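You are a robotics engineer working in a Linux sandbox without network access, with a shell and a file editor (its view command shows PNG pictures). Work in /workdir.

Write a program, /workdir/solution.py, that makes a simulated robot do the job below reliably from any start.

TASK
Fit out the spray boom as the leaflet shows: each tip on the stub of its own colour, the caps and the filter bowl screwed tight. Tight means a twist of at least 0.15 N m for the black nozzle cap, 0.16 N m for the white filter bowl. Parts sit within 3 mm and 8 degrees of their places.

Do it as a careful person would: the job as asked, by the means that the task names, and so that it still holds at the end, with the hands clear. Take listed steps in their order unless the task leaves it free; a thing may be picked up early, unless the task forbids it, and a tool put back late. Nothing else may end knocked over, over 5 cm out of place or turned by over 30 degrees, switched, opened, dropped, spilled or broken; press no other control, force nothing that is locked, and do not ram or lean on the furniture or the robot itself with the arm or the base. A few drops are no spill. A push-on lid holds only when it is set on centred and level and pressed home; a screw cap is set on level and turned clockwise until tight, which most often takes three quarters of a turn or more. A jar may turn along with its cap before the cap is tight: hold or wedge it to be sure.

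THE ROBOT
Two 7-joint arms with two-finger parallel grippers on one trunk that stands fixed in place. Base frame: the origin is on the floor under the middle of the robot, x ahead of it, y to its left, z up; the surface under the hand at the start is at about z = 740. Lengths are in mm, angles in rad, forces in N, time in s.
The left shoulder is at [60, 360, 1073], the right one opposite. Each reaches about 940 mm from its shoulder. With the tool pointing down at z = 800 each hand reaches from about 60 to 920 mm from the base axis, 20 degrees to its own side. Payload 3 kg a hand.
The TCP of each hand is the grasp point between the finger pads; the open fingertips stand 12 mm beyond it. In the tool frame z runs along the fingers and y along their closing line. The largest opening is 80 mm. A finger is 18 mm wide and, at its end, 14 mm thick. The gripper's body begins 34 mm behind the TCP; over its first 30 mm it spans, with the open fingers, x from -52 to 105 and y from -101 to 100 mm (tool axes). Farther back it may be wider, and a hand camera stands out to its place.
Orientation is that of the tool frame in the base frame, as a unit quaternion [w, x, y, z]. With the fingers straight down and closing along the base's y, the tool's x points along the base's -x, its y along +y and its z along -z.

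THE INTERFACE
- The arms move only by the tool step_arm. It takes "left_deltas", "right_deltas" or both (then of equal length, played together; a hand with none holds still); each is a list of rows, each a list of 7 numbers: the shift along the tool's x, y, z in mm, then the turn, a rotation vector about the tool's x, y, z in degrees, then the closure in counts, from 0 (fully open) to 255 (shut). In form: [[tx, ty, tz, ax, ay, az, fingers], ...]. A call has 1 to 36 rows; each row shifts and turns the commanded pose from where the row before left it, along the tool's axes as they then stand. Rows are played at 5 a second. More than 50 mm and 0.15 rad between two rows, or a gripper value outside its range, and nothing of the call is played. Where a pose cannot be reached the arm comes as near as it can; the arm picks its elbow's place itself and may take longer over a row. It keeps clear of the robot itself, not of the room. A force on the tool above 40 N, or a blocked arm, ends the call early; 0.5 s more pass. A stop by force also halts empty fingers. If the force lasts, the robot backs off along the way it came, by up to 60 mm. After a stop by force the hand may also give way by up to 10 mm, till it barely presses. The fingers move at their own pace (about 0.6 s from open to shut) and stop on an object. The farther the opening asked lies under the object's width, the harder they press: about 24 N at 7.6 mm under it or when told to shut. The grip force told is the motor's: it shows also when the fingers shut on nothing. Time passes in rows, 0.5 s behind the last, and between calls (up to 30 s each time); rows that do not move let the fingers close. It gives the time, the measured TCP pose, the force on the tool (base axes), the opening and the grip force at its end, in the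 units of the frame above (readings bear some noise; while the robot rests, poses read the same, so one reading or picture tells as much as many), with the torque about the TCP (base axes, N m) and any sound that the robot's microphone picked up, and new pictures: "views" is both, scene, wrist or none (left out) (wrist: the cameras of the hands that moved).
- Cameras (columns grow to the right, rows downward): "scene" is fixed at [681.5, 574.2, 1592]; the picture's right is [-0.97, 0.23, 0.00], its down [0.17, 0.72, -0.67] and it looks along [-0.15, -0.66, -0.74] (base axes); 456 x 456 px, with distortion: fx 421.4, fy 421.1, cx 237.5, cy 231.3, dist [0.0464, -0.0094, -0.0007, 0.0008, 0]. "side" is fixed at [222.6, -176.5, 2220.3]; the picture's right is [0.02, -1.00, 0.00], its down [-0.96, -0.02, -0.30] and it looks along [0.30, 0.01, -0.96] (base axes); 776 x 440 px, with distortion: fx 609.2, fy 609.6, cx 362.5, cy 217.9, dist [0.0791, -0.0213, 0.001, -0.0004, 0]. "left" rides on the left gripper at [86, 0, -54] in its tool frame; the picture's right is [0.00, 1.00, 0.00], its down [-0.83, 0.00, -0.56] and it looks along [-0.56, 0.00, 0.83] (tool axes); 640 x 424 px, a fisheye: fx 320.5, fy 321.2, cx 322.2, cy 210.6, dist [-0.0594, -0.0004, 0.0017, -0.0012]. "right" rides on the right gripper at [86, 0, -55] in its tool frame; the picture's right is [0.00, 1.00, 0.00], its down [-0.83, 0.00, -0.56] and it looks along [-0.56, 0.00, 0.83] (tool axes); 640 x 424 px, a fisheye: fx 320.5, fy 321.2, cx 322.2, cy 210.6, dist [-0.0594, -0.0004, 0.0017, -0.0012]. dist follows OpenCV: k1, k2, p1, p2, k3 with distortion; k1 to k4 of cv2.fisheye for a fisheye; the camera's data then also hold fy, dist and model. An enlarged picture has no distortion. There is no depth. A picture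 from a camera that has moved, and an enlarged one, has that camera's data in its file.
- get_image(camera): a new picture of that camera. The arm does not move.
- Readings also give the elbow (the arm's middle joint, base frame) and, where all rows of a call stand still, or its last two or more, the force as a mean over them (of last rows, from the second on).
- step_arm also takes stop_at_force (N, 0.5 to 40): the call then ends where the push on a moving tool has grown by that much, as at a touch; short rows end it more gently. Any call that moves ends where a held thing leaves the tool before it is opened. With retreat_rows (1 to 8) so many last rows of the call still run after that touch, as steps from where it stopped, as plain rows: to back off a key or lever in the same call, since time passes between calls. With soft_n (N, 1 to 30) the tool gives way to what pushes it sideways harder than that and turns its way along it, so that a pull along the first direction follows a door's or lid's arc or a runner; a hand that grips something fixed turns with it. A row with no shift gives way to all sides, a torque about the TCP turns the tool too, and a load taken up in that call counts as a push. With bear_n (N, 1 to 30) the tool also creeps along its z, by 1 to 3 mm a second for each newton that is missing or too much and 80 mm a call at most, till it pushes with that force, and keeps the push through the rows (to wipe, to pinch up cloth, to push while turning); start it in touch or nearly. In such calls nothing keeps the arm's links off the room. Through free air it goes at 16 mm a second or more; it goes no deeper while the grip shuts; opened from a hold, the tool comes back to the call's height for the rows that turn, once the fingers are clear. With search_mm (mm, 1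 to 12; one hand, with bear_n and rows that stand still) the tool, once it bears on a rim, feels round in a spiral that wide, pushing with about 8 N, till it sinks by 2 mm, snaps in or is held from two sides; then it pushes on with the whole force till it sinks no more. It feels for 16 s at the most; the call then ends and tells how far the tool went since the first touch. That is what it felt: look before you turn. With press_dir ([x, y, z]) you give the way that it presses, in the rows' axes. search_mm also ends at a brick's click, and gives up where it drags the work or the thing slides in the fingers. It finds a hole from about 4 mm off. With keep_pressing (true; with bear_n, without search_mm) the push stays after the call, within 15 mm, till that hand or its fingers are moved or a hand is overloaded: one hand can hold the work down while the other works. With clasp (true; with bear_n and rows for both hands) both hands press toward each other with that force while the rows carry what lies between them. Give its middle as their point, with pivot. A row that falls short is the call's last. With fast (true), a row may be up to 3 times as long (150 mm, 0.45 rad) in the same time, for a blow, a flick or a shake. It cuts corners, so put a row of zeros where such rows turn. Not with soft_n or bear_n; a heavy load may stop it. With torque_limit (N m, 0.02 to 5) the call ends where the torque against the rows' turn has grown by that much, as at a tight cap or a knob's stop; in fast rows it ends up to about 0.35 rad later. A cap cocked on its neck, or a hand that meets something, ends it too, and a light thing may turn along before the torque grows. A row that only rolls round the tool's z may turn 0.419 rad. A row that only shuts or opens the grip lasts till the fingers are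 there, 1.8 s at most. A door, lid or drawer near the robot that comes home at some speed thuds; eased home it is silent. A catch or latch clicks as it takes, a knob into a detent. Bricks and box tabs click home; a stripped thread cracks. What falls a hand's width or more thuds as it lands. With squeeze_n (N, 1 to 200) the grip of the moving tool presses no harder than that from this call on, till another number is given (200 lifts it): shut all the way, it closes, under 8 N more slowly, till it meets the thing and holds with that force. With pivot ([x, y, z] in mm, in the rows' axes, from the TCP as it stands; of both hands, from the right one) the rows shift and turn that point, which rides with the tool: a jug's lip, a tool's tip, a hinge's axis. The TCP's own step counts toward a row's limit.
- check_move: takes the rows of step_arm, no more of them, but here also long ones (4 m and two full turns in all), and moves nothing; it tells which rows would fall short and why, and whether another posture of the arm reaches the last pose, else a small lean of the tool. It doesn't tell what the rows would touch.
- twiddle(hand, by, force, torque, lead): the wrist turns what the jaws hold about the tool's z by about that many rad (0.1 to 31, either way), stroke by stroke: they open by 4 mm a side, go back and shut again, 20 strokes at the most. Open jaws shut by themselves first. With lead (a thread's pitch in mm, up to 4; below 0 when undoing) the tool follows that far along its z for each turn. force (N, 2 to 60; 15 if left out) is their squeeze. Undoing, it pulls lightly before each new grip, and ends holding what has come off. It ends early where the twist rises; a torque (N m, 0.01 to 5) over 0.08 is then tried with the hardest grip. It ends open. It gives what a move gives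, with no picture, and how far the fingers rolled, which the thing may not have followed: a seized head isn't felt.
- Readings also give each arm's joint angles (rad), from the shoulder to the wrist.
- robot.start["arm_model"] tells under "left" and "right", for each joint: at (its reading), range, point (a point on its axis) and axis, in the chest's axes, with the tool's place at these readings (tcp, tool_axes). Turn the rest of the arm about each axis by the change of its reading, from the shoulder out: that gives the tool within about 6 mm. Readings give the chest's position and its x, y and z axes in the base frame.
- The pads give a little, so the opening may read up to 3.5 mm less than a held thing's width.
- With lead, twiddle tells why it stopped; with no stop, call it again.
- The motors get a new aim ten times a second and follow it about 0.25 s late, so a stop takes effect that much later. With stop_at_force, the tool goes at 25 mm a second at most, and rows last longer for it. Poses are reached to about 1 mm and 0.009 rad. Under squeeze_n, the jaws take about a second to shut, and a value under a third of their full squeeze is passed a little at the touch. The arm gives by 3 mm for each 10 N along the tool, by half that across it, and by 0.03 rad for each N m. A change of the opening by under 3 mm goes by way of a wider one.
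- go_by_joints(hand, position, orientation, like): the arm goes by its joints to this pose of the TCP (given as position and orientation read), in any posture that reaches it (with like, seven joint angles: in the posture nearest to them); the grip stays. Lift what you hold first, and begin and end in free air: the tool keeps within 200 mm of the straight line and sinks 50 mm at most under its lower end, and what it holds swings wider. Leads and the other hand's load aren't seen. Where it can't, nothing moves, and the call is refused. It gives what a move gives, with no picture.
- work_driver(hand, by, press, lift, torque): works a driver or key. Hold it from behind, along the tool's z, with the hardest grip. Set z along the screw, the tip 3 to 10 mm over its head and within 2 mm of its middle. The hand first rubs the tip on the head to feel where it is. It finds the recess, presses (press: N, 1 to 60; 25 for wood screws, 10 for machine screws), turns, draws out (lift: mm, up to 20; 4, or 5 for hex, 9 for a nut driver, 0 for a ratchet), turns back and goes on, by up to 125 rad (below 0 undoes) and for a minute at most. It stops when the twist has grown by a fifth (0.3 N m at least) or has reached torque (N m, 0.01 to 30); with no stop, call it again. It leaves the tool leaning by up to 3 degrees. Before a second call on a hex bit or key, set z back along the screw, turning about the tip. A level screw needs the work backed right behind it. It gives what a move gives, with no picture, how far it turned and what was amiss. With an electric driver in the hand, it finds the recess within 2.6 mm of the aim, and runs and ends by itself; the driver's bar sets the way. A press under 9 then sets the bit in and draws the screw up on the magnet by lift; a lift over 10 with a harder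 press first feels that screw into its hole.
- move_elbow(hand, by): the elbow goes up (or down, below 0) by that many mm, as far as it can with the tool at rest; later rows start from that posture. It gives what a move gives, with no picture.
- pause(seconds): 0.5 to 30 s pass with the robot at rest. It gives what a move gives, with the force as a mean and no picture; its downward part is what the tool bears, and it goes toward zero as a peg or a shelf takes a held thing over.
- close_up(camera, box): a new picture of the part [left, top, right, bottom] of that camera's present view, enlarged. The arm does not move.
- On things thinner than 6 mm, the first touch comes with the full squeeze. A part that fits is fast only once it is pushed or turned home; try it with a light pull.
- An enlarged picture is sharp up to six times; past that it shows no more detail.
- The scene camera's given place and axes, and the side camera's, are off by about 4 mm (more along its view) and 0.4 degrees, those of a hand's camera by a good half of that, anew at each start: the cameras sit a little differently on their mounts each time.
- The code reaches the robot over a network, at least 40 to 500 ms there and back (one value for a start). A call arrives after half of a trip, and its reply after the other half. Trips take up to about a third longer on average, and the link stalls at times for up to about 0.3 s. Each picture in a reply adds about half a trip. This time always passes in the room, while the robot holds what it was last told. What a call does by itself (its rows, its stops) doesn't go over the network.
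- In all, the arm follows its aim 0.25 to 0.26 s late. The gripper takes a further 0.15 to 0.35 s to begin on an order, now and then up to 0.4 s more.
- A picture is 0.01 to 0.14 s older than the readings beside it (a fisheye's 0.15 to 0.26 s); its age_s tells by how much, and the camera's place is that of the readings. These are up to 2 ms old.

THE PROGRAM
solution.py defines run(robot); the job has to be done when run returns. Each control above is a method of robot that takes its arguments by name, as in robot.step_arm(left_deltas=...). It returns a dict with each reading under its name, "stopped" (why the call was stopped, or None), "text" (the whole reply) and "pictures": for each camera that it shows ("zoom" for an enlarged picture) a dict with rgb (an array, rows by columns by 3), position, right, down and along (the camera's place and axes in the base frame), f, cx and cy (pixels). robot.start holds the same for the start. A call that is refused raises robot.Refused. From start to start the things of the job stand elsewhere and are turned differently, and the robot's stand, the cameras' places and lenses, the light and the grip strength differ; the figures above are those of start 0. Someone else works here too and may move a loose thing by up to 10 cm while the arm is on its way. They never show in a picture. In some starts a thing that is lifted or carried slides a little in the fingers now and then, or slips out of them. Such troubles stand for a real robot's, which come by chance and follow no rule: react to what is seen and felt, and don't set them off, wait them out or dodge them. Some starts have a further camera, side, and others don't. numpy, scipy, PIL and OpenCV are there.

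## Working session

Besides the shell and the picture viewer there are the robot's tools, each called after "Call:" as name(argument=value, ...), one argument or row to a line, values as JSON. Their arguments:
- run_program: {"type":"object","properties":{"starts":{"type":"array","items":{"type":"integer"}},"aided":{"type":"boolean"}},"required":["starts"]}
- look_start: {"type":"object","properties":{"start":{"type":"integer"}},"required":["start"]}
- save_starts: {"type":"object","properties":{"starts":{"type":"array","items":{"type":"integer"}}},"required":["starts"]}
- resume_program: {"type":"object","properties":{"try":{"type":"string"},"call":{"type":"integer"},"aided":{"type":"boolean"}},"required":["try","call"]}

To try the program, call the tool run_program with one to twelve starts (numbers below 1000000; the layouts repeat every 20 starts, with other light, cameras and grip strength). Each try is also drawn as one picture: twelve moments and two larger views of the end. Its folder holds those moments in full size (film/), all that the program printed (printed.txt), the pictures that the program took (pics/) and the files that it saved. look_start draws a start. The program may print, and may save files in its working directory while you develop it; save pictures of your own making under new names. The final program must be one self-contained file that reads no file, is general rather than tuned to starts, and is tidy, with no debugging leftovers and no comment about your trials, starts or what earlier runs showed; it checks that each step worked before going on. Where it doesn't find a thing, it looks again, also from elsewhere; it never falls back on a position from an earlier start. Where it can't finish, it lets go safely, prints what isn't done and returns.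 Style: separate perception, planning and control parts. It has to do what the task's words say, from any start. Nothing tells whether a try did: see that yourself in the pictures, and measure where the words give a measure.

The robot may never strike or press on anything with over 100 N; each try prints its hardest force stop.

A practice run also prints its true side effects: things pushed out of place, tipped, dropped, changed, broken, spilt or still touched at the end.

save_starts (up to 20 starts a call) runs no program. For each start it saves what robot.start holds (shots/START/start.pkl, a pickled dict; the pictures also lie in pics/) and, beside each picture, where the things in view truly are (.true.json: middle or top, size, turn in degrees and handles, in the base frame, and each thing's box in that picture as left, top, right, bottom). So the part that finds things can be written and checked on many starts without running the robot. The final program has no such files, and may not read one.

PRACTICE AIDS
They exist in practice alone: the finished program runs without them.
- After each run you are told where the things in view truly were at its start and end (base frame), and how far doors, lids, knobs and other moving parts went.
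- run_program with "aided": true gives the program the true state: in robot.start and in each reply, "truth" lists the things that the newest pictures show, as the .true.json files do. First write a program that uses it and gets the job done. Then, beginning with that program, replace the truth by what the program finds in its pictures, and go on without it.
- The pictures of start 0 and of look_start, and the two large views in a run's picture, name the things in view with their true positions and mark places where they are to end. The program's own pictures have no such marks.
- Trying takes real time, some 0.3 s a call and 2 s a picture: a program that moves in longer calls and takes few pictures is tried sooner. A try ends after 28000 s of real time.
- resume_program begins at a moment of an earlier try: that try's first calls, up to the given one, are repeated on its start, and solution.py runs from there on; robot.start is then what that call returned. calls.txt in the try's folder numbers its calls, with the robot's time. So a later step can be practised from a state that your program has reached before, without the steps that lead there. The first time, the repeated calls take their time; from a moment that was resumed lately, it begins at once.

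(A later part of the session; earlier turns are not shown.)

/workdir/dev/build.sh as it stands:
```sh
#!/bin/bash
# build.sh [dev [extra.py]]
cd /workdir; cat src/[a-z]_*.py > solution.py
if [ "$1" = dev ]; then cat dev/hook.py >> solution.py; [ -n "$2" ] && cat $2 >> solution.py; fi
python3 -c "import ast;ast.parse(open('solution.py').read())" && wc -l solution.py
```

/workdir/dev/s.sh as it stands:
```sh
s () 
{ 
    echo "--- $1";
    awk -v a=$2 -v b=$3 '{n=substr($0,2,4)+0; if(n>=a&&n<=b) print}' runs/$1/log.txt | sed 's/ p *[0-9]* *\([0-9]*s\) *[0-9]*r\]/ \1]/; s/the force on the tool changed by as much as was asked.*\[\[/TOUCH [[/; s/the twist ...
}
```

```bash
cd /workdir && cut -c1-330 runs/025_start8/log.txt
```

```text
[   1 p  1      0s     3r] start [('brass', [600.0, -95.0, 816.0], 0), ('brass', [600.0, -181.0, 818.0], 24), ('yellow', [605.0, -180.0, 828.0], 26), ('brass', [601.0, -337.0, 818.0], 33), ('red', [605.0, -337.0, 827.0], 19), ('brass', [601.0, -425.0, 818.0], 35), ('blue', [604.0, -425.0, 828.0], 9), ('teal', [680.0, 590.0, 825.
[   3 p  1    852s    52r] ## Dragging the green tip into the open
[   4 p  1    855s    54r]    follow True {} [ 575.6 -466.9  792. ] [0.5 1.  0. ]
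[   5 p  2    855s    56r]  [('brass', [600.0, -95.0, 816.0], 0), ('brass', [600.0, -181.0, 818.0], 24), ('yellow', [605.0, -180.0, 828.0], 26), ('brass', [601.0, -337.0, 818.0], 33), ('red', [605.0, -337.0, 827.0], 19), ('brass', [601.0, -425.0, 818.0], 35), ('blue', [604.0, -425.0, 828.0], 9), ('teal', [680.0, 590.0, 825.0], 0
[   6 p  2    858s    58r]    follow True {} [ 576.  -467.3  776.9] [0.4 0.4 0.4]
[   7 p  3    858s    59r]  [('brass', [600.0, -95.0, 816.0], 0), ('brass', [600.0, -181.0, 818.0], 24), ('yellow', [605.0, -180.0, 828.0], 26), ('brass', [601.0, -337.0, 818.0], 33), ('red', [605.0, -337.0, 827.0], 19), ('brass', [601.0, -425.0, 818.0], 35), ('blue', [604.0, -425.0, 828.0], 9), ('teal', [680.0, 590.0, 825.0], 0
[   8 p  3    859s    61r]    follow True {} [ 575.9 -467.3  777. ] [ 0.  -0.3  1.4]
[   9 p  4    859s    63r]  [('brass', [600.0, -95.0, 816.0], 0), ('brass', [600.0, -181.0, 818.0], 24), ('yellow', [605.0, -180.0, 828.0], 26), ('brass', [601.0, -337.0, 818.0], 33), ('red', [605.0, -337.0, 827.0], 19), ('brass', [601.0, -425.0, 818.0], 35), ('blue', [604.0, -425.0, 828.0], 9), ('teal', [680.0, 590.0, 825.0], 0
[  10 p  4    861s    64r]    follow True {} [ 575.3 -466.6  777.9] [-0.6  0.4  0.1]
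[  11 p  5    861s    66r]  [('brass', [600.0, -95.0, 816.0], 0), ('brass', [600.0, -181.0, 818.0], 24), ('yellow', [605.0, -180.0, 828.0], 26), ('brass', [601.0, -337.0, 818.0], 33), ('red', [605.0, -337.0, 827.0], 19), ('brass', [601.0, -425.0, 818.0], 35), ('blue', [604.0, -425.0, 828.0], 9), ('teal', [680.0, 590.0, 825.0], 0
[  12 p  5    863s    67r]    follow True {} [ 575.3 -468.   778. ] [0.5 0.5 0.4]
[  13 p  6    863s    69r]  [('brass', [600.0, -95.0, 816.0], 0), ('brass', [600.0, -181.0, 818.0], 24), ('yellow', [605.0, -180.0, 828.0], 26), ('brass', [601.0, -337.0, 818.0], 33), ('red', [605.0, -337.0, 827.0], 19), ('brass', [601.0, -425.0, 818.0], 35), ('blue', [604.0, -425.0, 828.0], 9), ('teal', [680.0, 590.0, 825.0], 0
[  14 p  6    865s    70r]    follow True {} [ 575.6 -468.   777.8] [-1.1 -0.1  0.4]
[  15 p  7    865s    72r]  [('brass', [600.0, -95.0, 816.0], 0), ('brass', [600.0, -181.0, 818.0], 24), ('yellow', [605.0, -180.0, 828.0], 26), ('brass', [601.0, -337.0, 818.0], 33), ('red', [605.0, -337.0, 827.0], 19), ('brass', [601.0, -425.0, 818.0], 35), ('blue', [604.0, -425.0, 828.0], 9), ('teal', [680.0, 590.0, 825.0], 0
[  16 p  7    869s    76r]    stop step_arm stopped in row 10 (right hand): the force on the tool changed by as much as was asked; the commanded pose now  [[-0.1, 0.0, -0.2], [-0.4, 0.4, 0.5]]
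[  16 p  7    869s    76r]    follow False {'stop_at_force': 3} [ 576.  -468.4  768. ] [-0.4  0.4  0.5]
[  17 p  8    869s    78r]  [('brass', [600.0, -95.0, 816.0], 0), ('brass', [600.0, -181.0, 818.0], 24), ('yellow', [605.0, -180.0, 828.0], 26), ('brass', [601.0, -337.0, 818.0], 33), ('red', [605.0, -337.0, 827.0], 19), ('brass', [601.0, -425.0, 818.0], 35), ('blue', [604.0, -425.0, 828.0], 9), ('teal', [680.0, 590.0, 825.0], 0
[  18 p  8    874s    86r]    follow True {'bear_n': 4} [ 543.8 -477.8  767.8] [0.7 1.5 6.5]
[  19 p  9    874s    88r]  [('brass', [600.0, -95.0, 816.0], 0), ('brass', [600.0, -181.0, 818.0], 24), ('yellow', [605.0, -180.0, 828.0], 26), ('brass', [601.0, -337.0, 818.0], 33), ('red', [605.0, -337.0, 827.0], 19), ('brass', [601.0, -425.0, 818.0], 35), ('blue', [604.0, -425.0, 828.0], 9), ('teal', [680.0, 590.0, 825.0], 0
[  21 p  9    878s    92r]    follow True {} [ 542.1 -478.5  789. ] [-0.7 -0.3 -0.4]
[  22 p 10    878s    94r]  [('brass', [600.0, -95.0, 816.0], 0), ('brass', [600.0, -181.0, 818.0], 24), ('yellow', [605.0, -180.0, 828.0], 26), ('brass', [601.0, -337.0, 818.0], 33), ('red', [605.0, -337.0, 827.0], 19), ('brass', [601.0, -425.0, 818.0], 35), ('blue', [604.0, -425.0, 828.0], 9), ('teal', [680.0, 590.0, 825.0], 0
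[  24 p 10    882s    97r]    follow True {} [ 502.9 -465.9  996.8] [0.4 0.4 0.2]
[  25 p 11    882s    99r]  [('brass', [600.0, -95.0, 816.0], 0), ('brass', [600.0, -181.0, 818.0], 24), ('yellow', [605.0, -180.0, 828.0], 26), ('brass', [601.0, -337.0, 818.0], 33), ('red', [605.0, -337.0, 827.0], 19), ('brass', [601.0, -425.0, 818.0], 35), ('blue', [604.0, -425.0, 828.0], 9), ('teal', [680.0, 590.0, 825.0], 0
[  26 p 12    882s   102r]   looked around [ 549.29 -464.53  748.65] known 7
[  26 p 12    882s   102r] end
```

```bash
cd /workdir && dev/build.sh dev
```

```text
1868 solution.py
```

Call:
run_program(
  starts=[28,29,31,32,34,36,38,20,23],
  aided=true,
)

```text
start 28: the program ran to its end; ended at 1460 s after 639 calls; force stops 0; side effects: none; picture: runs/026_start28/film.png
truly, at the start (base frame, mm): white nozzle strainer middle [566.0, 30.0, 753.0], turned 112.0 degrees; brass swirl core middle [680.0, 120.0, 766.0], turned -81.0 degrees; green nozzle tip middle [584.0, -456.0, 748.0], turned -96.0 degrees; white nozzle strainer middle [469.0, 62.0, 753.0], turned -10.0 degrees; brass swirl core middle [687.0, 75.0, 766.0], turned -81.0 degrees; yellow nozzle tip middle [792.0, -694.0, 748.0], turned -66.0 degrees; white nozzle strainer middle [671.0, -249.0, 753.0], turned -55.0 degrees; brass swirl core middle [694.0, 29.0, 766.0], turned -81.0 degrees; red nozzle tip middle [621.0, -594.0, 760.0], turned 160.0 degrees; white nozzle strainer middle [495.0, -275.0, 753.0], turned -16.0 degrees; brass swirl core middle [701.0, -16.0, 766.0], turned -81.0 degrees; blue nozzle tip middle [483.0, -568.0, 748.0], turned -102.0 degrees; orange filter screen middle [448.0, -87.0, 762.0], turned 89.0 degrees; black nozzle cap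 middle [730.0, -657.0, 751.0], turned 29.0 degrees; black nozzle cap middle [768.0, -543.0, 751.0], turned 70.0 degrees; black nozzle cap middle [470.0, -504.0, 751.0], turned -54.0 degrees
truly, at the end (base frame, mm): white nozzle strainer middle [600.0, -95.0, 797.0], turned 108.0 degrees; brass swirl core middle [600.0, -95.0, 816.0], turned -98.0 degrees; green nozzle tip middle [599.0, -95.0, 824.0], turned -81.0 degrees; white nozzle strainer middle [600.0, -182.0, 797.0], turned -11.0 degrees; brass swirl core middle [600.0, -182.0, 816.0], turned -82.0 degrees; yellow nozzle tip middle [601.0, -182.0, 824.0], turned -48.0 degrees; white nozzle strainer middle [600.0, -338.0, 797.0], turned -78.0 degrees; brass swirl core middle [600.0, -338.0, 816.0], turned -100.0 degrees; red nozzle tip middle [599.0, -338.0, 824.0], turned 175.0 degrees; white nozzle strainer middle [600.0, -425.0, 797.0], turned -34.0 degrees; brass swirl core middle [600.0, -425.0, 816.0], turned -99.0 degrees; blue nozzle tip middle [600.0, -425.0, 824.0], turned -87.0 degrees; orange filter screen middle [600.0, -260.0, 814.0], turned 89.0 degrees; black nozzle cap middle [600.0, -425.0, 817.0], turned 34.0 degrees; black nozzle cap middle [600.0, -182.0, 817.0], turned 61.0 degrees; black nozzle cap middle [600.0, -338.0, 817.0], turned -68.0 degrees
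639 The boom is fitted out
end 639 calls 123 pics 1460 s 1732 real 178 cpu 302 MB

start 29: the program ran to its end; ended at 1696 s after 713 calls; force stops 0; side effects: none; picture: runs/026_start29/film.png
truly, at the start (base frame, mm): white nozzle strainer middle [733.0, 47.0, 753.0], turned 167.0 degrees; brass swirl core middle [581.0, 380.0, 766.0], turned -84.0 degrees; green nozzle tip middle [670.0, -508.0, 748.0], turned -71.0 degrees; white nozzle strainer middle [438.0, -32.0, 753.0], turned -10.0 degrees; brass swirl core middle [585.0, 334.0, 766.0], turned -84.0 degrees; yellow nozzle tip middle [508.0, -99.0, 748.0], turned 82.0 degrees; white nozzle strainer middle [652.0, 130.0, 753.0], turned 122.0 degrees; brass swirl core middle [590.0, 288.0, 766.0], turned -84.0 degrees; red nozzle tip middle [789.0, -400.0, 748.0], turned 179.0 degrees; white nozzle strainer middle [458.0, 33.0, 753.0], turned 61.0 degrees; brass swirl core middle [594.0, 243.0, 766.0], turned -84.0 degrees; blue nozzle tip middle [524.0, -36.0, 748.0], turned 99.0 degrees; orange filter screen middle [759.0, 214.0, 762.0], turned 102.0 degrees; black nozzle cap middle [757.0, -534.0, 751.0], turned 80.0 degrees; black nozzle cap middle [749.0, -327.0, 751.0], turned -37.0 degrees; black nozzle cap middle [658.0, -27.0, 751.0], turned 139.0 degrees
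truly, at the end (base frame, mm): white nozzle strainer middle [600.0, 18.0, 797.0], turned 169.0 degrees; brass swirl core middle [600.0, 106.0, 816.0], turned -100.0 degrees; green nozzle tip middle [600.0, 106.0, 824.0], turned -57.0 degrees; white nozzle strainer middle [600.0, -138.0, 797.0], turned -11.0 degrees; brass swirl core middle [600.0, 19.0, 816.0], turned -98.0 degrees; yellow nozzle tip middle [600.0, 19.0, 824.0], turned 82.0 degrees; white nozzle strainer middle [600.0, 105.0, 797.0], turned 124.0 degrees; brass swirl core middle [600.0, -138.0, 816.0], turned -85.0 degrees; red nozzle tip middle [599.0, -138.0, 824.0], turned 178.0 degrees; white nozzle strainer middle [600.0, -225.0, 797.0], turned -11.0 degrees; brass swirl core middle [600.0, -225.0, 816.0], turned -100.0 degrees; blue nozzle tip middle [600.0, -225.0, 824.0], turned 99.0 degrees; orange filter screen middle [600.0, -59.0, 814.0], turned 89.0 degrees; black nozzle cap middle [600.0, -225.0, 817.0], turned 65.0 degrees; black nozzle cap middle [600.0, -138.0, 817.0], turned -56.0 degrees; black nozzle cap middle [600.0, 18.0, 817.0], turned 110.0 degrees
713 The boom is fitted out
end 713 calls 126 pics 1696 s 1891 real 175 cpu 307 MB

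start 31: the program ran to its end; ended at 1565 s after 750 calls; force stops 0; side effects: none; picture: runs/026_start31/film.png
truly, at the start (base frame, mm): white nozzle strainer middle [751.0, 88.0, 753.0], turned -86.0 degrees; brass swirl core middle [464.0, 239.0, 766.0], turned -81.0 degrees; green nozzle tip middle [475.0, -481.0, 748.0], turned -4.0 degrees; white nozzle strainer middle [528.0, -35.0, 753.0], turned -48.0 degrees; brass swirl core middle [471.0, 193.0, 766.0], turned -81.0 degrees; yellow nozzle tip middle [532.0, -589.0, 748.0], turned 177.0 degrees; white nozzle strainer middle [715.0, -58.0, 753.0], turned -160.0 degrees; brass swirl core middle [478.0, 148.0, 766.0], turned -81.0 degrees; red nozzle tip middle [649.0, -635.0, 748.0], turned -38.0 degrees; white nozzle strainer middle [484.0, -213.0, 753.0], turned -153.0 degrees; brass swirl core middle [486.0, 102.0, 766.0], turned -81.0 degrees; blue nozzle tip middle [608.0, -388.0, 748.0], turned -174.0 degrees; orange filter screen middle [666.0, 319.0, 762.0], turned -1.0 degrees; black nozzle cap middle [679.0, -555.0, 751.0], turned -141.0 degrees; black nozzle cap middle [466.0, -145.0, 751.0], turned 157.0 degrees; black nozzle cap middle [669.0, -435.0, 751.0], turned 163.0 degrees
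truly, at the end (base frame, mm): white nozzle strainer middle [600.0, 5.0, 797.0], turned -111.0 degrees; brass swirl core middle [600.0, 5.0, 816.0], turned -81.0 degrees; green nozzle tip middle [600.0, 5.0, 824.0], turned 10.0 degrees; white nozzle strainer middle [600.0, -82.0, 797.0], turned -55.0 degrees; brass swirl core middle [600.0, -82.0, 816.0], turned -83.0 degrees; yellow nozzle tip middle [600.0, -82.0, 824.0], turned -168.0 degrees; white nozzle strainer middle [600.0, -238.0, 797.0], turned -168.0 degrees; brass swirl core middle [600.0, -238.0, 816.0], turned -83.0 degrees; red nozzle tip middle [600.0, -238.0, 824.0], turned -23.0 degrees; white nozzle strainer middle [600.0, -325.0, 797.0], turned -169.0 degrees; brass swirl core middle [600.0, -325.0, 816.0], turned -98.0 degrees; blue nozzle tip middle [600.0, -325.0, 824.0], turned 96.0 degrees; orange filter screen middle [600.0, -160.0, 814.0], turned -16.0 degrees; black nozzle cap middle [600.0, -325.0, 817.0], turned -156.0 degrees; black nozzle cap middle [600.0, 5.0, 817.0], turned 142.0 degrees; black nozzle cap middle [600.0, -238.0, 817.0], turned 147.0 degrees
750 The boom is fitted out
end 750 calls 127 pics 1565 s 1755 real 126 cpu 314 MB

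start 32: the program ran to its end; ended at 1629 s after 796 calls; force stops 0; side effects: none; picture: runs/026_start32/film.png
truly, at the start (base frame, mm): white nozzle strainer middle [827.0, 120.0, 753.0], turned -90.0 degrees; brass swirl core middle [603.0, 344.0, 766.0], turned -91.0 degrees; green nozzle tip middle [825.0, -471.0, 748.0], turned -137.0 degrees; white nozzle strainer middle [792.0, 61.0, 753.0], turned 11.0 degrees; brass swirl core middle [603.0, 298.0, 766.0], turned -91.0 degrees; yellow nozzle tip middle [545.0, -515.0, 748.0], turned 119.0 degrees; white nozzle strainer middle [782.0, 160.0, 753.0], turned 175.0 degrees; brass swirl core middle [602.0, 252.0, 766.0], turned -91.0 degrees; red nozzle tip middle [581.0, -315.0, 748.0], turned 83.0 degrees; white nozzle strainer middle [747.0, -77.0, 753.0], turned -102.0 degrees; brass swirl core middle [601.0, 206.0, 766.0], turned -91.0 degrees; blue nozzle tip middle [745.0, -560.0, 748.0], turned -179.0 degrees; orange filter screen middle [787.0, -146.0, 762.0], turned 155.0 degrees; black nozzle cap middle [724.0, -281.0, 751.0], turned 3.0 degrees; black nozzle cap middle [818.0, -233.0, 751.0], turned -159.0 degrees; black nozzle cap middle [832.0, -358.0, 751.0], turned 145.0 degrees
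truly, at the end (base frame, mm): white nozzle strainer middle [650.0, -188.0, 797.0], turned 14.0 degrees; brass swirl core middle [650.0, -275.0, 816.0], turned -153.0 degrees; green nozzle tip middle [650.0, 55.0, 824.0], turned -121.0 degrees; white nozzle strainer middle [650.0, -32.0, 797.0], turned 13.0 degrees; brass swirl core middle [650.0, 55.0, 816.0], turned -105.0 degrees; yellow nozzle tip middle [650.0, -32.0, 824.0], turned 134.0 degrees; white nozzle strainer middle [650.0, 55.0, 797.0], turned 169.0 degrees; brass swirl core middle [650.0, -32.0, 816.0], turned -91.0 degrees; red nozzle tip middle [649.0, -188.0, 824.0], turned 83.0 degrees; white nozzle strainer middle [650.0, -275.0, 797.0], turned -101.0 degrees; brass swirl core middle [650.0, -188.0, 816.0], turned -107.0 degrees; blue nozzle tip middle [650.0, -274.0, 824.0], turned -179.0 degrees; orange filter screen middle [650.0, -109.0, 814.0], turned 155.0 degrees; black nozzle cap middle [650.0, -188.0, 817.0], turned 32.0 degrees; black nozzle cap middle [650.0, 55.0, 817.0], turned -156.0 degrees; black nozzle cap middle [650.0, -32.0, 817.0], turned 146.0 degrees
796 The boom is fitted out
end 796 calls 143 pics 1629 s 1891 real 177 cpu 307 MB

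start 34: the program ran to its end; ended at 1571 s after 803 calls; force stops 0; side effects: none; picture: runs/026_start34/film.png
truly, at the start (base frame, mm): white nozzle strainer middle [759.0, -83.0, 753.0], turned 162.0 degrees; brass swirl core middle [468.0, 287.0, 766.0], turned -83.0 degrees; green nozzle tip middle [668.0, -122.0, 748.0], turned -158.0 degrees; white nozzle strainer middle [475.0, 380.0, 753.0], turned -40.0 degrees; brass swirl core middle [474.0, 242.0, 766.0], turned -83.0 degrees; yellow nozzle tip middle [504.0, -413.0, 748.0], turned -90.0 degrees; white nozzle strainer middle [535.0, 56.0, 753.0], turned 0.0 degrees; brass swirl core middle [479.0, 196.0, 766.0], turned -83.0 degrees; red nozzle tip middle [703.0, -285.0, 748.0], turned 126.0 degrees; white nozzle strainer middle [665.0, 73.0, 753.0], turned 87.0 degrees; brass swirl core middle [485.0, 150.0, 766.0], turned -83.0 degrees; blue nozzle tip middle [513.0, -134.0, 748.0], turned 15.0 degrees; orange filter screen middle [627.0, 288.0, 762.0], turned -124.0 degrees; black nozzle cap middle [483.0, -564.0, 751.0], turned -157.0 degrees; black nozzle cap middle [460.0, -99.0, 751.0], turned -177.0 degrees; black nozzle cap middle [706.0, -192.0, 751.0], turned -2.0 degrees
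truly, at the end (base frame, mm): white nozzle strainer middle [600.0, -225.0, 797.0], turned 157.0 degrees; brass swirl core middle [600.0, 105.0, 816.0], turned -83.0 degrees; green nozzle tip middle [600.0, 105.0, 824.0], turned -128.0 degrees; white nozzle strainer middle [600.0, 106.0, 797.0], turned -48.0 degrees; brass swirl core middle [600.0, 18.0, 816.0], turned -82.0 degrees; yellow nozzle tip middle [599.0, 18.0, 824.0], turned -45.0 degrees; white nozzle strainer middle [600.0, -138.0, 797.0], turned 9.0 degrees; brass swirl core middle [600.0, -138.0, 816.0], turned -83.0 degrees; red nozzle tip middle [600.0, -138.0, 824.0], turned 126.0 degrees; white nozzle strainer middle [600.0, 18.0, 797.0], turned 79.0 degrees; brass swirl core middle [600.0, -225.0, 816.0], turned -82.0 degrees; blue nozzle tip middle [601.0, -225.0, 824.0], turned 15.0 degrees; orange filter screen middle [601.0, -60.0, 814.0], turned -139.0 degrees; black nozzle cap middle [600.0, -225.0, 817.0], turned -144.0 degrees; black nozzle cap middle [600.0, 105.0, 817.0], turned 164.0 degrees; black nozzle cap middle [600.0, 18.0, 817.0], turned -2.0 degrees
803 The boom is fitted out
end 803 calls 127 pics 1571 s 1675 real 107 cpu 302 MB

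start 36: the program ran to its end; ended at 1487 s after 677 calls; force stops 0; side effects: none; picture: runs/026_start36/film.png
truly, at the start (base frame, mm): white nozzle strainer middle [560.0, 244.0, 753.0], turned 176.0 degrees; brass swirl core middle [635.0, 281.0, 766.0], turned -84.0 degrees; green nozzle tip middle [741.0, -514.0, 748.0], turned 120.0 degrees; white nozzle strainer middle [570.0, 111.0, 753.0], turned -174.0 degrees; brass swirl core middle [640.0, 236.0, 766.0], turned -84.0 degrees; yellow nozzle tip middle [688.0, -305.0, 748.0], turned 75.0 degrees; white nozzle strainer middle [687.0, 343.0, 753.0], turned -153.0 degrees; brass swirl core middle [645.0, 190.0, 766.0], turned -84.0 degrees; red nozzle tip middle [550.0, -303.0, 748.0], turned -149.0 degrees; white nozzle strainer middle [762.0, 195.0, 753.0], turned 151.0 degrees; brass swirl core middle [650.0, 144.0, 766.0], turned -84.0 degrees; blue nozzle tip middle [683.0, -490.0, 748.0], turned 76.0 degrees; orange filter screen middle [486.0, -85.0, 762.0], turned 87.0 degrees; black nozzle cap middle [532.0, -522.0, 751.0], turned -120.0 degrees; black nozzle cap middle [734.0, -465.0, 751.0], turned 90.0 degrees; black nozzle cap middle [483.0, -444.0, 751.0], turned -25.0 degrees
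truly, at the end (base frame, mm): white nozzle strainer middle [650.0, 55.0, 797.0], turned 171.0 degrees; brass swirl core middle [650.0, 56.0, 816.0], turned -99.0 degrees; green nozzle tip middle [650.0, 55.0, 824.0], turned 179.0 degrees; white nozzle strainer middle [650.0, -274.0, 797.0], turned -170.0 degrees; brass swirl core middle [650.0, -32.0, 816.0], turned -83.0 degrees; yellow nozzle tip middle [650.0, -32.0, 824.0], turned 104.0 degrees; white nozzle strainer middle [650.0, -188.0, 797.0], turned -123.0 degrees; brass swirl core middle [650.0, -187.0, 816.0], turned -100.0 degrees; red nozzle tip middle [650.0, -187.0, 824.0], turned -149.0 degrees; white nozzle strainer middle [650.0, -32.0, 797.0], turned 142.0 degrees; brass swirl core middle [650.0, -275.0, 816.0], turned -98.0 degrees; blue nozzle tip middle [650.0, -275.0, 824.0], turned 77.0 degrees; orange filter screen middle [650.0, -109.0, 814.0], turned 87.0 degrees; black nozzle cap middle [650.0, -188.0, 817.0], turned -133.0 degrees; black nozzle cap middle [650.0, -275.0, 817.0], turned 69.0 degrees; black nozzle cap middle [650.0, -32.0, 817.0], turned -11.0 degrees
677 The boom is fitted out
end 677 calls 121 pics 1487 s 1666 real 143 cpu 311 MB

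start 38: the program ran to its end; ended at 1769 s after 678 calls; force stops 0; side effects: none; picture: runs/026_start38/film.png
truly, at the start (base frame, mm): white nozzle strainer middle [828.0, 280.0, 753.0], turned 53.0 degrees; brass swirl core middle [687.0, 206.0, 766.0], turned -78.0 degrees; green nozzle tip middle [654.0, -438.0, 748.0], turned 3.0 degrees; white nozzle strainer middle [785.0, 290.0, 753.0], turned -34.0 degrees; brass swirl core middle [697.0, 161.0, 766.0], turned -78.0 degrees; yellow nozzle tip middle [541.0, -524.0, 748.0], turned 66.0 degrees; white nozzle strainer middle [796.0, -94.0, 753.0], turned -150.0 degrees; brass swirl core middle [707.0, 116.0, 766.0], turned -78.0 degrees; red nozzle tip middle [836.0, -549.0, 748.0], turned -146.0 degrees; white nozzle strainer middle [742.0, -98.0, 753.0], turned -101.0 degrees; brass swirl core middle [717.0, 71.0, 766.0], turned -78.0 degrees; blue nozzle tip middle [599.0, -288.0, 748.0], turned -100.0 degrees; orange filter screen middle [654.0, 318.0, 762.0], turned -64.0 degrees; black nozzle cap middle [692.0, -285.0, 751.0], turned -20.0 degrees; black nozzle cap middle [507.0, -304.0, 751.0], turned 21.0 degrees; black nozzle cap middle [849.0, -352.0, 751.0], turned 4.0 degrees
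truly, at the end (base frame, mm): white nozzle strainer middle [650.0, -32.0, 797.0], turned 34.0 degrees; brass swirl core middle [650.0, 55.0, 816.0], turned -95.0 degrees; green nozzle tip middle [650.0, 55.0, 824.0], turned 32.0 degrees; white nozzle strainer middle [650.0, 55.0, 797.0], turned -53.0 degrees; brass swirl core middle [650.0, -32.0, 816.0], turned -93.0 degrees; yellow nozzle tip middle [650.0, -33.0, 824.0], turned 80.0 degrees; white nozzle strainer middle [650.0, -188.0, 797.0], turned -169.0 degrees; brass swirl core middle [650.0, -188.0, 816.0], turned -107.0 degrees; red nozzle tip middle [650.0, -188.0, 824.0], turned -134.0 degrees; white nozzle strainer middle [650.0, -275.0, 797.0], turned -100.0 degrees; brass swirl core middle [650.0, -275.0, 816.0], turned -92.0 degrees; blue nozzle tip middle [650.0, -275.0, 824.0], turned -85.0 degrees; orange filter screen middle [650.0, -110.0, 814.0], turned -79.0 degrees; black nozzle cap middle [650.0, -275.0, 817.0], turned -5.0 degrees; black nozzle cap middle [650.0, -188.0, 817.0], turned 8.0 degrees; black nozzle cap middle [650.0, 55.0, 817.0], turned 7.0 degrees
678 The boom is fitted out
end 678 calls 120 pics 1769 s 1891 real 196 cpu 312 MB

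start 20: the program ran to its end; ended at 1648 s after 772 calls; force stops 0; side effects: none; picture: runs/026_start20/film.png
truly, at the start (base frame, mm): white nozzle strainer middle [556.0, 291.0, 753.0], turned -171.0 degrees; brass swirl core middle [675.0, 263.0, 766.0], turned -79.0 degrees; green nozzle tip middle [604.0, -283.0, 748.0], turned 124.0 degrees; white nozzle strainer middle [554.0, 104.0, 753.0], turned 9.0 degrees; brass swirl core middle [683.0, 218.0, 766.0], turned -79.0 degrees; yellow nozzle tip middle [588.0, -36.0, 748.0], turned 121.0 degrees; white nozzle strainer middle [484.0, 52.0, 753.0], turned -53.0 degrees; brass swirl core middle [692.0, 173.0, 766.0], turned -79.0 degrees; red nozzle tip middle [617.0, -617.0, 748.0], turned -72.0 degrees; white nozzle strainer middle [577.0, 144.0, 753.0], turned -161.0 degrees; brass swirl core middle [700.0, 127.0, 766.0], turned -79.0 degrees; blue nozzle tip middle [707.0, -299.0, 748.0], turned -75.0 degrees; orange filter screen middle [588.0, 36.0, 762.0], turned -105.0 degrees; black nozzle cap middle [727.0, -202.0, 751.0], turned 145.0 degrees; black nozzle cap middle [476.0, -402.0, 751.0], turned -101.0 degrees; black nozzle cap middle [866.0, -247.0, 751.0], turned -99.0 degrees
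truly, at the end (base frame, mm): white nozzle strainer middle [650.0, 55.0, 797.0], turned 168.0 degrees; brass swirl core middle [650.0, 55.0, 816.0], turned -95.0 degrees; green nozzle tip middle [650.0, 55.0, 824.0], turned 122.0 degrees; white nozzle strainer middle [650.0, -188.0, 797.0], turned 11.0 degrees; brass swirl core middle [650.0, -32.0, 816.0], turned -78.0 degrees; yellow nozzle tip middle [650.0, -33.0, 824.0], turned 136.0 degrees; white nozzle strainer middle [650.0, -275.0, 797.0], turned -79.0 degrees; brass swirl core middle [650.0, -188.0, 816.0], turned -80.0 degrees; red nozzle tip middle [650.0, -188.0, 824.0], turned -76.0 degrees; white nozzle strainer middle [650.0, -32.0, 797.0], turned -160.0 degrees; brass swirl core middle [650.0, -275.0, 816.0], turned -95.0 degrees; blue nozzle tip middle [650.0, -274.0, 824.0], turned -75.0 degrees; orange filter screen middle [650.0, -110.0, 814.0], turned -105.0 degrees; black nozzle cap middle [650.0, -32.0, 817.0], turned 174.0 degrees; black nozzle cap middle [650.0, -275.0, 817.0], turned -117.0 degrees; black nozzle cap middle [650.0, 55.0, 817.0], turned -115.0 degrees
772 The boom is fitted out
end 772 calls 126 pics 1648 s 1856 real 162 cpu 312 MB

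start 23: the program ran to its end; ended at 1481 s after 624 calls; force stops 0; side effects: none; picture: runs/026_start23/film.png
truly, at the start (base frame, mm): white nozzle strainer middle [631.0, 120.0, 753.0], turned -89.0 degrees; brass swirl core middle [815.0, 253.0, 766.0], turned -76.0 degrees; green nozzle tip middle [777.0, -466.0, 748.0], turned 150.0 degrees; white nozzle strainer middle [735.0, 357.0, 753.0], turned -69.0 degrees; brass swirl core middle [826.0, 208.0, 766.0], turned -76.0 degrees; yellow nozzle tip middle [615.0, -137.0, 748.0], turned 128.0 degrees; white nozzle strainer middle [751.0, 296.0, 753.0], turned -124.0 degrees; brass swirl core middle [837.0, 164.0, 766.0], turned -76.0 degrees; red nozzle tip middle [596.0, -226.0, 748.0], turned 124.0 degrees; white nozzle strainer middle [858.0, -135.0, 753.0], turned -18.0 degrees; brass swirl core middle [849.0, 119.0, 766.0], turned -76.0 degrees; blue nozzle tip middle [785.0, -388.0, 748.0], turned -151.0 degrees; orange filter screen middle [768.0, -61.0, 762.0], turned -142.0 degrees; black nozzle cap middle [768.0, -13.0, 751.0], turned 2.0 degrees; black nozzle cap middle [770.0, -214.0, 751.0], turned 56.0 degrees; black nozzle cap middle [779.0, -289.0, 751.0], turned 48.0 degrees
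truly, at the end (base frame, mm): white nozzle strainer middle [700.0, -138.0, 797.0], turned -86.0 degrees; brass swirl core middle [700.0, 105.0, 816.0], turned -75.0 degrees; green nozzle tip middle [699.0, 106.0, 824.0], turned 164.0 degrees; white nozzle strainer middle [700.0, 105.0, 797.0], turned -85.0 degrees; brass swirl core middle [700.0, 18.0, 816.0], turned -93.0 degrees; yellow nozzle tip middle [700.0, 19.0, 824.0], turned 143.0 degrees; white nozzle strainer middle [700.0, 18.0, 797.0], turned -141.0 degrees; brass swirl core middle [700.0, -138.0, 816.0], turned -91.0 degrees; red nozzle tip middle [700.0, -138.0, 824.0], turned 124.0 degrees; white nozzle strainer middle [700.0, -225.0, 797.0], turned -12.0 degrees; brass swirl core middle [700.0, -225.0, 816.0], turned -89.0 degrees; blue nozzle tip middle [700.0, -225.0, 824.0], turned -151.0 degrees; orange filter screen middle [700.0, -60.0, 814.0], turned -128.0 degrees; black nozzle cap middle [700.0, 105.0, 817.0], turned -89.0 degrees; black nozzle cap middle [700.0, -138.0, 817.0], turned 75.0 degrees; black nozzle cap middle [700.0, -225.0, 817.0], turned 35.0 degrees
624 The boom is fitted out
end 624 calls 119 pics 1480 s 1694 real 182 cpu 306 MB
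```

```bash
cd /workdir && python3 dev/summ.py runs/026_start* | uniq -c | cut -c1-190 | sed 's/^ *1 //'
```

```text
== runs/026_start20 [ 772 p126   1648s  1856r] e calib 0.97 sight 0.54/0.8 held 0.52/1.3 OK
   tw 7.7T 7.4T 7.1T 8.1T 6.4T | str -32.9..-32.3 cor -6.6..-6.2 tip -0.7..0.3 cap -9.6 scr -10.7..-10.7 bowl -12.0
     99 ## unwound left [479.7 150.5 999.5] yaw 0 tilt -0 [ 0.29 -0.14  0.17  2.43  0.03  0.85  0.44]
     213 ## Trouble: the fingers did not get hold of the strainer
     216 ## unwound right [ 479.8 -149.9 1000.3] yaw -0 tilt -0 [ 0.11 -0.15  0.35  2.43  0.07  0.85  0.41]
     220 ## The strainer is not where it was
     260 plan right RELAY pick [454.7  -9.2 757.2] yaw 71 tilt -29 op 28 place [467.3 -89.8 762.8] yaw 40 tilt 54
== runs/026_start23 [ 624 p119   1480s  1694r] e calib 0.90 sight 0.56/0.7 held 0.53/1.1 OK
   tw 6.8T 6.9T 7.1T 11.2T 6.7T | str -32.5..-32.1 cor -6.2..-5.3 tip -0.6..-0.4 cap -9.6 scr -9.8..-9.8 bowl -11.6
== runs/026_start28 [ 639 p123   1460s  1732r] e calib 0.93 sight 0.63/0.8 held 0.47/0.8 OK
   tw 7.0T 6.8T 7.0T 7.0T 6.5T | str -32.5..-32.2 cor -6.3..-5.6 tip -1.2..0.9 cap -9.6 scr -10.0..-10.0 bowl -11.9
     247 ## The core catches on the blue socket
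     374 ## Dragging the green tip into the open
== runs/026_start29 [ 713 p126   1696s  1891r] e calib 0.87 sight 0.52/1.1 held 0.47/1.2 OK
   tw 7.1T 9.3T 7.0T 8.0T 6.4T | str -33.0..-32.4 cor -6.5..-5.9 tip -0.9..-0.2 cap -9.7 scr -10.1..-10.1 bowl -11.6
     146 ## Trouble: the fingers did not get hold of the strainer
     149 ## unwound right [ 479.8 -150.2 1000.2] yaw 0 tilt -0 [ 0.24 -0.14  0.22  2.43  0.04  0.85  0.43]
     201 ## The strainer is not where it was
     231 plan left RELAY pick [403.7   2.8 757.2] yaw 24 tilt 44 op 28 place [421.6 137.7 765.5] yaw -20 tilt -39
== runs/026_start31 [ 750 p127   1565s  1755r] e calib 0.84 sight 0.67/1.1 held 0.53/1.3 OK
   tw 7.2T 8.0T 7.0T 7.3T 6.5T | str -32.6..-32.0 cor -6.1..-5.2 tip -0.7..0.1 cap -9.4 scr -10.3..-10.3 bowl -11.8
     245 ## The core catches on the green socket
     337 ## The core catches on the blue socket
     344 ## The core catches on the blue socket
     349 ## The core catches on the blue socket
     352 ## Trouble: the core cannot be put in as it is held
     356 ## unwound right [ 480.3 -150.1  999.8] yaw 0 tilt 0 [ 0.12 -0.14  0.34  2.42  0.06  0.86  0.42]
== runs/026_start32 [ 796 p143   1629s  1891r] e calib 1.23 sight 0.62/1.0 held 0.44/1.0 OK
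   tw 6.8T 7.1T 7.1T 7.3T 6.4T | str -32.7..-32.0 cor -6.4..-5.3 tip -2.0..-0.0 cap -9.4 scr -10.5..-10.5 bowl -11.7
     205 stop step_arm stopped in row 10 (left hand): the held thing left the tool; the commanded pose is now the measured one [[-0.8, -1.1, -0.6], [-0.4, -0.3
     205 ## Trouble: the strainer has left the fingers
     208 ## unwound left [ 480.5  150.1 1000.6] yaw 0 tilt -0 [ 0.51 -0.14 -0.05  2.43 -0.01  0.85  0.47]
     217 plan left RELAY pick [781.3  -5.  756.7] yaw -45 tilt -19 op 28 place [454.4  49.7 757.2] yaw -40 tilt 28
     241 plan left RELAY pick [460.1  47.6 757.2] yaw -37 tilt -29 op 28 place [467.6  38.6 762.8] yaw -40 tilt 54
     300 ## The core catches on the green socket
     306 ## The core catches on the green socket
     313 ## The core catches on the green socket
     319 ## The core catches on the green socket
     322 ## Trouble: the core cannot be put in as it is held
     325 ## unwound left [ 480.1  149.8 1000.2] yaw -0 tilt 0 [ 0.44 -0.14  0.03  2.43  0.    0.85  0.46]
     389 ## The core is not where it was
     406 stop step_arm stopped in row 9 (right hand): the held thing left the tool; the commanded pose is now the measured one [[0.1, -1.7, 0.7], [0.3, -2.2, -
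     406 ## Trouble: the core has left the fingers
     410 ## unwound right [ 479.7 -149.7 1000.1] yaw 0 tilt -0 [ 0.07 -0.15  0.4   2.43  0.07  0.85  0.41]
     551 fitted green tip green rise -2.0 score 1.00 ERR [ 1.15  0.31 -2.3 ] tilt 0
     743 ## The screen catches on the filter socket
== runs/026_start34 [ 803 p127   1571s  1675r] e calib 0.86 sight 0.68/0.9 held 0.51/1.0 OK
   tw 6.7T 7.4T 7.0T 6.8T 6.8T | str -32.8..-32.0 cor -6.4..-5.7 tip -1.4..0.6 cap -9.7 scr -9.7..-9.7 bowl -12.1
     84 ## unwound left [480.5 150.  999.8] yaw -0 tilt -0 [ 0.39 -0.14  0.07  2.43  0.01  0.85  0.45]
     282 ## The core catches on the green socket
     316 ## unwound left [480.6 150.  999.6] yaw -0 tilt 0 [ 0.44 -0.14  0.02  2.43  0.    0.85  0.46]
     326 ## The core catches on the yellow socket
     368 ## The core catches on the red socket
     373 ## The core catches on the red socket
     381 ## The core catches on the red socket
     480 ## Trouble: the fingers did not get hold of the yellow tip
     484 ## unwound right [ 480.3 -150.1 1000.2] yaw 0 tilt -0 [ 0.24 -0.14  0.22  2.43  0.04  0.85  0.43]
     736 ## The screen catches on the filter socket
     752 ## unwound left [ 480.4  150.  1000.3] yaw 0 tilt 0 [ 0.44 -0.14  0.02  2.43  0.01  0.85  0.46]
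== runs/026_start36 [ 677 p121   1487s  1666r] e calib 0.86 sight 0.64/1.5 held 0.51/1.0 OK
   tw 6.8T 6.8T 7.1T 7.1T 6.4T | str -32.8..-32.1 cor -6.1..-5.2 tip -0.7..0.3 cap -9.9 scr -10.0..-10.0 bowl -11.8
     320 ## The core catches on the blue socket
     577 ## The cap catches on the green socket
== runs/026_start38 [ 678 p120   1769s  1891r] e calib 0.95 sight 0.67/1.1 held 0.44/1.0 OK
   tw 7.2T 6.8T 7.1T 7.6T 6.4T | str -32.9..-32.4 cor -6.4..-5.3 tip -0.3..0.4 cap -9.9 scr -10.5..-10.5 bowl -11.7
     289 ## The core catches on the red socket
```

```bash
cd /workdir && . dev/s.sh; s 026_start31 325 385 | grep -v -e stop -e Fitted;  s 026_start32 195 212; s 026_start32 285 440 | grep -v -e " stop step_arm.*TOUCH" -e Fitted; s 026_start34 355 395 | grep -v -e stop -e Fitted
```

```text
--- 026_start31
[ 329 463s]   picked op 12.5 grip [ 0.66 -0.   18.8 ] pitch -0.3 elbow [ 277.8 -216.3 1268.7]
[ 331 467s]   held score 0.71 shift [-0.    0.31  1.1 ] turn 0.0 ERR [-0.97  0.06  0.5 ] tilt 0
[ 337 475s] ## The core catches on the blue socket
[ 340 478s]   held score 0.64 shift [0.04 0.41 0.05] turn 0.0 ERR [-0.78  0.09  0.45] tilt 1
[ 344 483s] ## The core catches on the blue socket
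[ 347 486s]   held score 0.67 shift [0.06 0.28 0.08] turn 0.0 ERR [-0.67  0.23  0.63] tilt 2
[ 349 490s] ## The core catches on the blue socket
[ 352 493s]   held score 0.53 shift [0.69 0.15 0.36] turn -8.5 ERR [-0.48  0.    0.49] tilt 6
[ 352 493s] ## Trouble: the core cannot be put in as it is held
[ 352 493s]   unwinding [ 600.8 -324.5  849.7] yaw 0 tilt 0 [-0.17  0.36  0.23  2.25 -0.15  0.56  0.17]
[ 356 500s] ## unwound right [ 480.3 -150.1  999.8] yaw 0 tilt 0 [ 0.12 -0.14  0.34  2.42  0.06  0.86  0.42]
[ 360 508s]   let go at [ 431.   -293.07  741.11] lean 0.2 F [ 0.2 -0.2  0.3] op 12.9
[ 365 514s]   looked around [ 431.   -293.07  741.11] known 11
[ 369 520s] sight True right core [ 430.32 -293.59  746.  ] lean 0 dir 0 score 0.74 ERR [0.32 0.41 0.  ] tilt 0 known 11
[ 370 520s]   plan right direct pick [ 430.3 -293.6  758.4] yaw 0 tilt 0 op 27 place [ 600.3 -324.7  829.7] yaw 0 tilt 0
[ 379 536s]   picked op 12.8 grip [-0.02  0.   18.3 ] pitch -0.0 elbow [ 215.2 -345.  1356.9]
[ 381 539s]   held score 0.72 shift [0.17 0.32 0.23] turn 0.0 ERR [0.59 0.52 0.23] tilt 0
--- 026_start32
[ 197 288s] sight True left strainer [827.28 119.92 753.  ] lean 0 dir 0 score 0.71 ERR [ 0.28 -0.08  0.  ] tilt 0 known 15
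[ 198 288s]   plan left direct pick [826.5 120.1 773.2] yaw -15 tilt -14 op 28 place [ 648.9 -187.2  831.6] yaw -30 tilt -14
[ 204 300s]   picked op 12.9 grip [ 7.41 -0.   32.88] pitch 13.8 elbow [ 358.1  255.5 1149.7]
[ 205 303s]    stop step_arm stopped in row 10 (left hand): the held thing left the tool; the commanded pose is now the measured one [[-0.8, -1.1, -0.6], [-0.4, -0.3, 0.0]]
[ 205 303s] ## Trouble: the strainer has left the fingers
[ 205 303s]   unwinding [ 695.7 -103.1  856.3] yaw -25 tilt -14 [ 0.67  0.9  -0.04  1.33 -0.02  0.68  0.21]
[ 208 309s] ## unwound left [ 480.5  150.1 1000.6] yaw 0 tilt -0 [ 0.51 -0.14 -0.05  2.43 -0.01  0.85  0.47]
[ 212 313s]   looked around [ 695.7 -103.1  856.3] known 15
--- 026_start32
[ 292 454s]   picked op 12.7 grip [ 0.2  0.  17.4] pitch -0.1 elbow [ 276.3  362.2 1318.2]
[ 294 458s]   held score 0.72 shift [0.17 0.12 0.18] turn 0.0 ERR [-0.18  0.18  0.08] tilt 0
[ 300 465s] ## The core catches on the green socket
[ 303 468s]   held score 0.73 shift [-0.07  0.06 -0.11] turn 0.0 ERR [-0.19  0.29  0.37] tilt 0
[ 306 472s] ## The core catches on the green socket
[ 309 475s]   held score 0.74 shift [ 0.07  0.3  -0.01] turn 0.0 ERR [0.46 0.39 0.46] tilt 0
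[ 313 481s] ## The core catches on the green socket
[ 316 484s]   held score 0.74 shift [0.18 0.11 0.19] turn 0.0 ERR [-0.27  0.31  0.75] tilt 0
[ 319 488s] ## The core catches on the green socket
[ 322 491s]   held score 0.59 shift [ 0.2   0.13 -0.18] turn -6.0 ERR [-0.24  0.07  0.56] tilt 4
[ 322 491s] ## Trouble: the core cannot be put in as it is held
[ 322 491s]   unwinding [650.   55.2 849.1] yaw -15 tilt 0 [ 0.3   0.64  0.19  1.75 -0.17  0.76  0.32]
[ 325 497s] ## unwound left [ 480.1  149.8 1000.2] yaw -0 tilt 0 [ 0.44 -0.14  0.03  2.43  0.    0.85  0.46]
[ 328 504s]   let go at [460.51  43.9  741.11] lean 0.4 F [ 0.3 -0.2 -0.1] op 12.6
[ 333 509s]   looked around [460.51  43.9  741.11] known 14
[ 338 523s] sight True left core [602.76 297.47 766.  ] lean 0 dir 0 score 0.75 ERR [-0.24 -0.53  0.  ] tilt 0 known 14
[ 339 523s]   plan left direct pick [602.8 297.5 778.4] yaw 0 tilt 0 op 27 place [650.1  55.3 829.6] yaw -15 tilt 0
[ 346 535s]   picked op 12.8 grip [-0.16  0.   18.2 ] pitch -0.0 elbow [ 275.2  327.4 1315.9]
[ 349 539s]   held score 0.72 shift [0.14 0.09 0.15] turn 0.0 ERR [ 0.56  0.52 -0.05] tilt 0
[ 356 547s]   let go at [650.23  55.08 812.15] lean 0.3 F [0.8 0.1 0.7] op 12.8
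[ 361 552s]   fitted core green rise -6.4 score 1.00 ERR [ 0.15  0.31 -0.4 ] tilt 0
[ 365 559s] sight True left core [601.86 251.66 766.  ] lean 0 dir 0 score 0.75 ERR [-0.14 -0.34  0.  ] tilt 0 known 13
[ 366 559s]   plan left direct pick [601.9 251.7 778.4] yaw -15 tilt 0 op 27 place [650.1 -31.7 829.6] yaw -15 tilt 0
[ 373 572s]   picked op 13.1 grip [ 0.22  0.   18.7 ] pitch 0.0 elbow [ 275.7  313.6 1317.6]
[ 375 575s]   held score 0.71 shift [0.11 0.27 0.05] turn 0.0 ERR [ 0.01 -0.44 -0.45] tilt 0
[ 378 580s]   let go at [650.33 -31.42 810.95] lean 0.1 F [-0.6 -2.5  0. ] op 13.1
[ 383 584s]   fitted core yellow rise -6.4 score 1.00 ERR [ 0.14 -0.66 -0.41] tilt 1
[ 389 597s] ## The core is not where it was
[ 393 602s]   looked around [459.57  44.66 746.  ] known 12
[ 393 602s] sight False right core [459.57  44.66 746.  ] lean 0 dir 0 score 0.78  known 12
[ 398 610s] sight True right core [510.8  -30.52 746.  ] lean 0 dir 0 score 0.76 ERR [-0.2   0.48  0.  ] tilt 0 known 12
[ 399 610s]   plan right direct pick [510.8 -30.5 758.4] yaw 15 tilt 0 op 27 place [ 649.4 -274.7  829.6] yaw 15 tilt 0
[ 405 622s]   picked op 12.6 grip [-0.02  0.   18.9 ] pitch -0.0 elbow [ 285.7 -277.5 1291.6]
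[ 406 624s]    stop step_arm stopped in row 9 (right hand): the held thing left the tool; the commanded pose is now the measured one [[0.1, -1.7, 0.7], [0.3, -2.2, -1.1]]
[ 406 624s] ## Trouble: the core has left the fingers
[ 406 624s]   unwinding [ 623.5 -228.6  845.1] yaw 15 tilt -0 [-0.17  0.47  0.4   2.11 -0.3   0.62  0.17]
[ 410 631s] ## unwound right [ 479.7 -149.7 1000.1] yaw 0 tilt -0 [ 0.07 -0.15  0.4   2.43  0.07  0.85  0.41]
[ 414 634s]   looked around [ 623.5 -228.6  845.1] known 12
[ 419 643s] sight True right core [538.48 -76.15 746.  ] lean 0 dir 0 score 0.74 ERR [ 0.48 -0.15  0.  ] tilt 0 known 12
[ 420 643s]   plan right direct pick [538.5 -76.2 758.4] yaw 15 tilt 0 op 27 place [ 649.4 -274.7  829.6] yaw 15 tilt 0
[ 428 657s]   picked op 12.7 grip [-0.13  0.   18.1 ] pitch -0.1 elbow [ 279.8 -284.4 1299.7]
[ 430 660s]   held score 0.69 shift [0.21 0.17 0.32] turn 0.0 ERR [0.53 0.55 0.52] tilt 0
[ 433 664s]   let go at [ 650.06 -274.4   812.22] lean 0.1 F [ 2.2 -1.2  0.5] op 12.7
[ 438 669s]   fitted core blue rise -5.3 score 1.00 ERR [-0.56  0.33  0.71] tilt 1
--- 026_start34
[ 358 472s]   picked op 12.7 grip [ 0.33 -0.   18.  ] pitch 0.1 elbow [ 222.5  302.8 1349.5]
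[ 361 477s]   held score 0.71 shift [0.1  0.23 0.05] turn 0.0 ERR [-0.33  0.51 -0.25] tilt 0
[ 368 485s] ## The core catches on the red socket
[ 371 488s]   held score 0.75 shift [ 0.14 -0.09  0.22] turn 0.0 ERR [ 0.09 -0.06  0.47] tilt 0
[ 373 492s] ## The core catches on the red socket
[ 376 495s]   held score 0.72 shift [-0.05  0.21 -0.13] turn 0.0 ERR [ 0.22 -0.16 -0.46] tilt 1
[ 381 501s] ## The core catches on the red socket
[ 384 504s]   held score 0.71 shift [-0.07  0.05 -0.11] turn 0.0 ERR [ 0.18 -0.15  0.13] tilt 0
[ 386 508s]   let go at [ 599.58 -138.03  811.03] lean 0.1 F [ 1.9  1.4 -0.4] op 12.7
[ 391 512s]   fitted core red rise -6.4 score 1.00 ERR [-0.29 -0.08 -0.29] tilt 1
```

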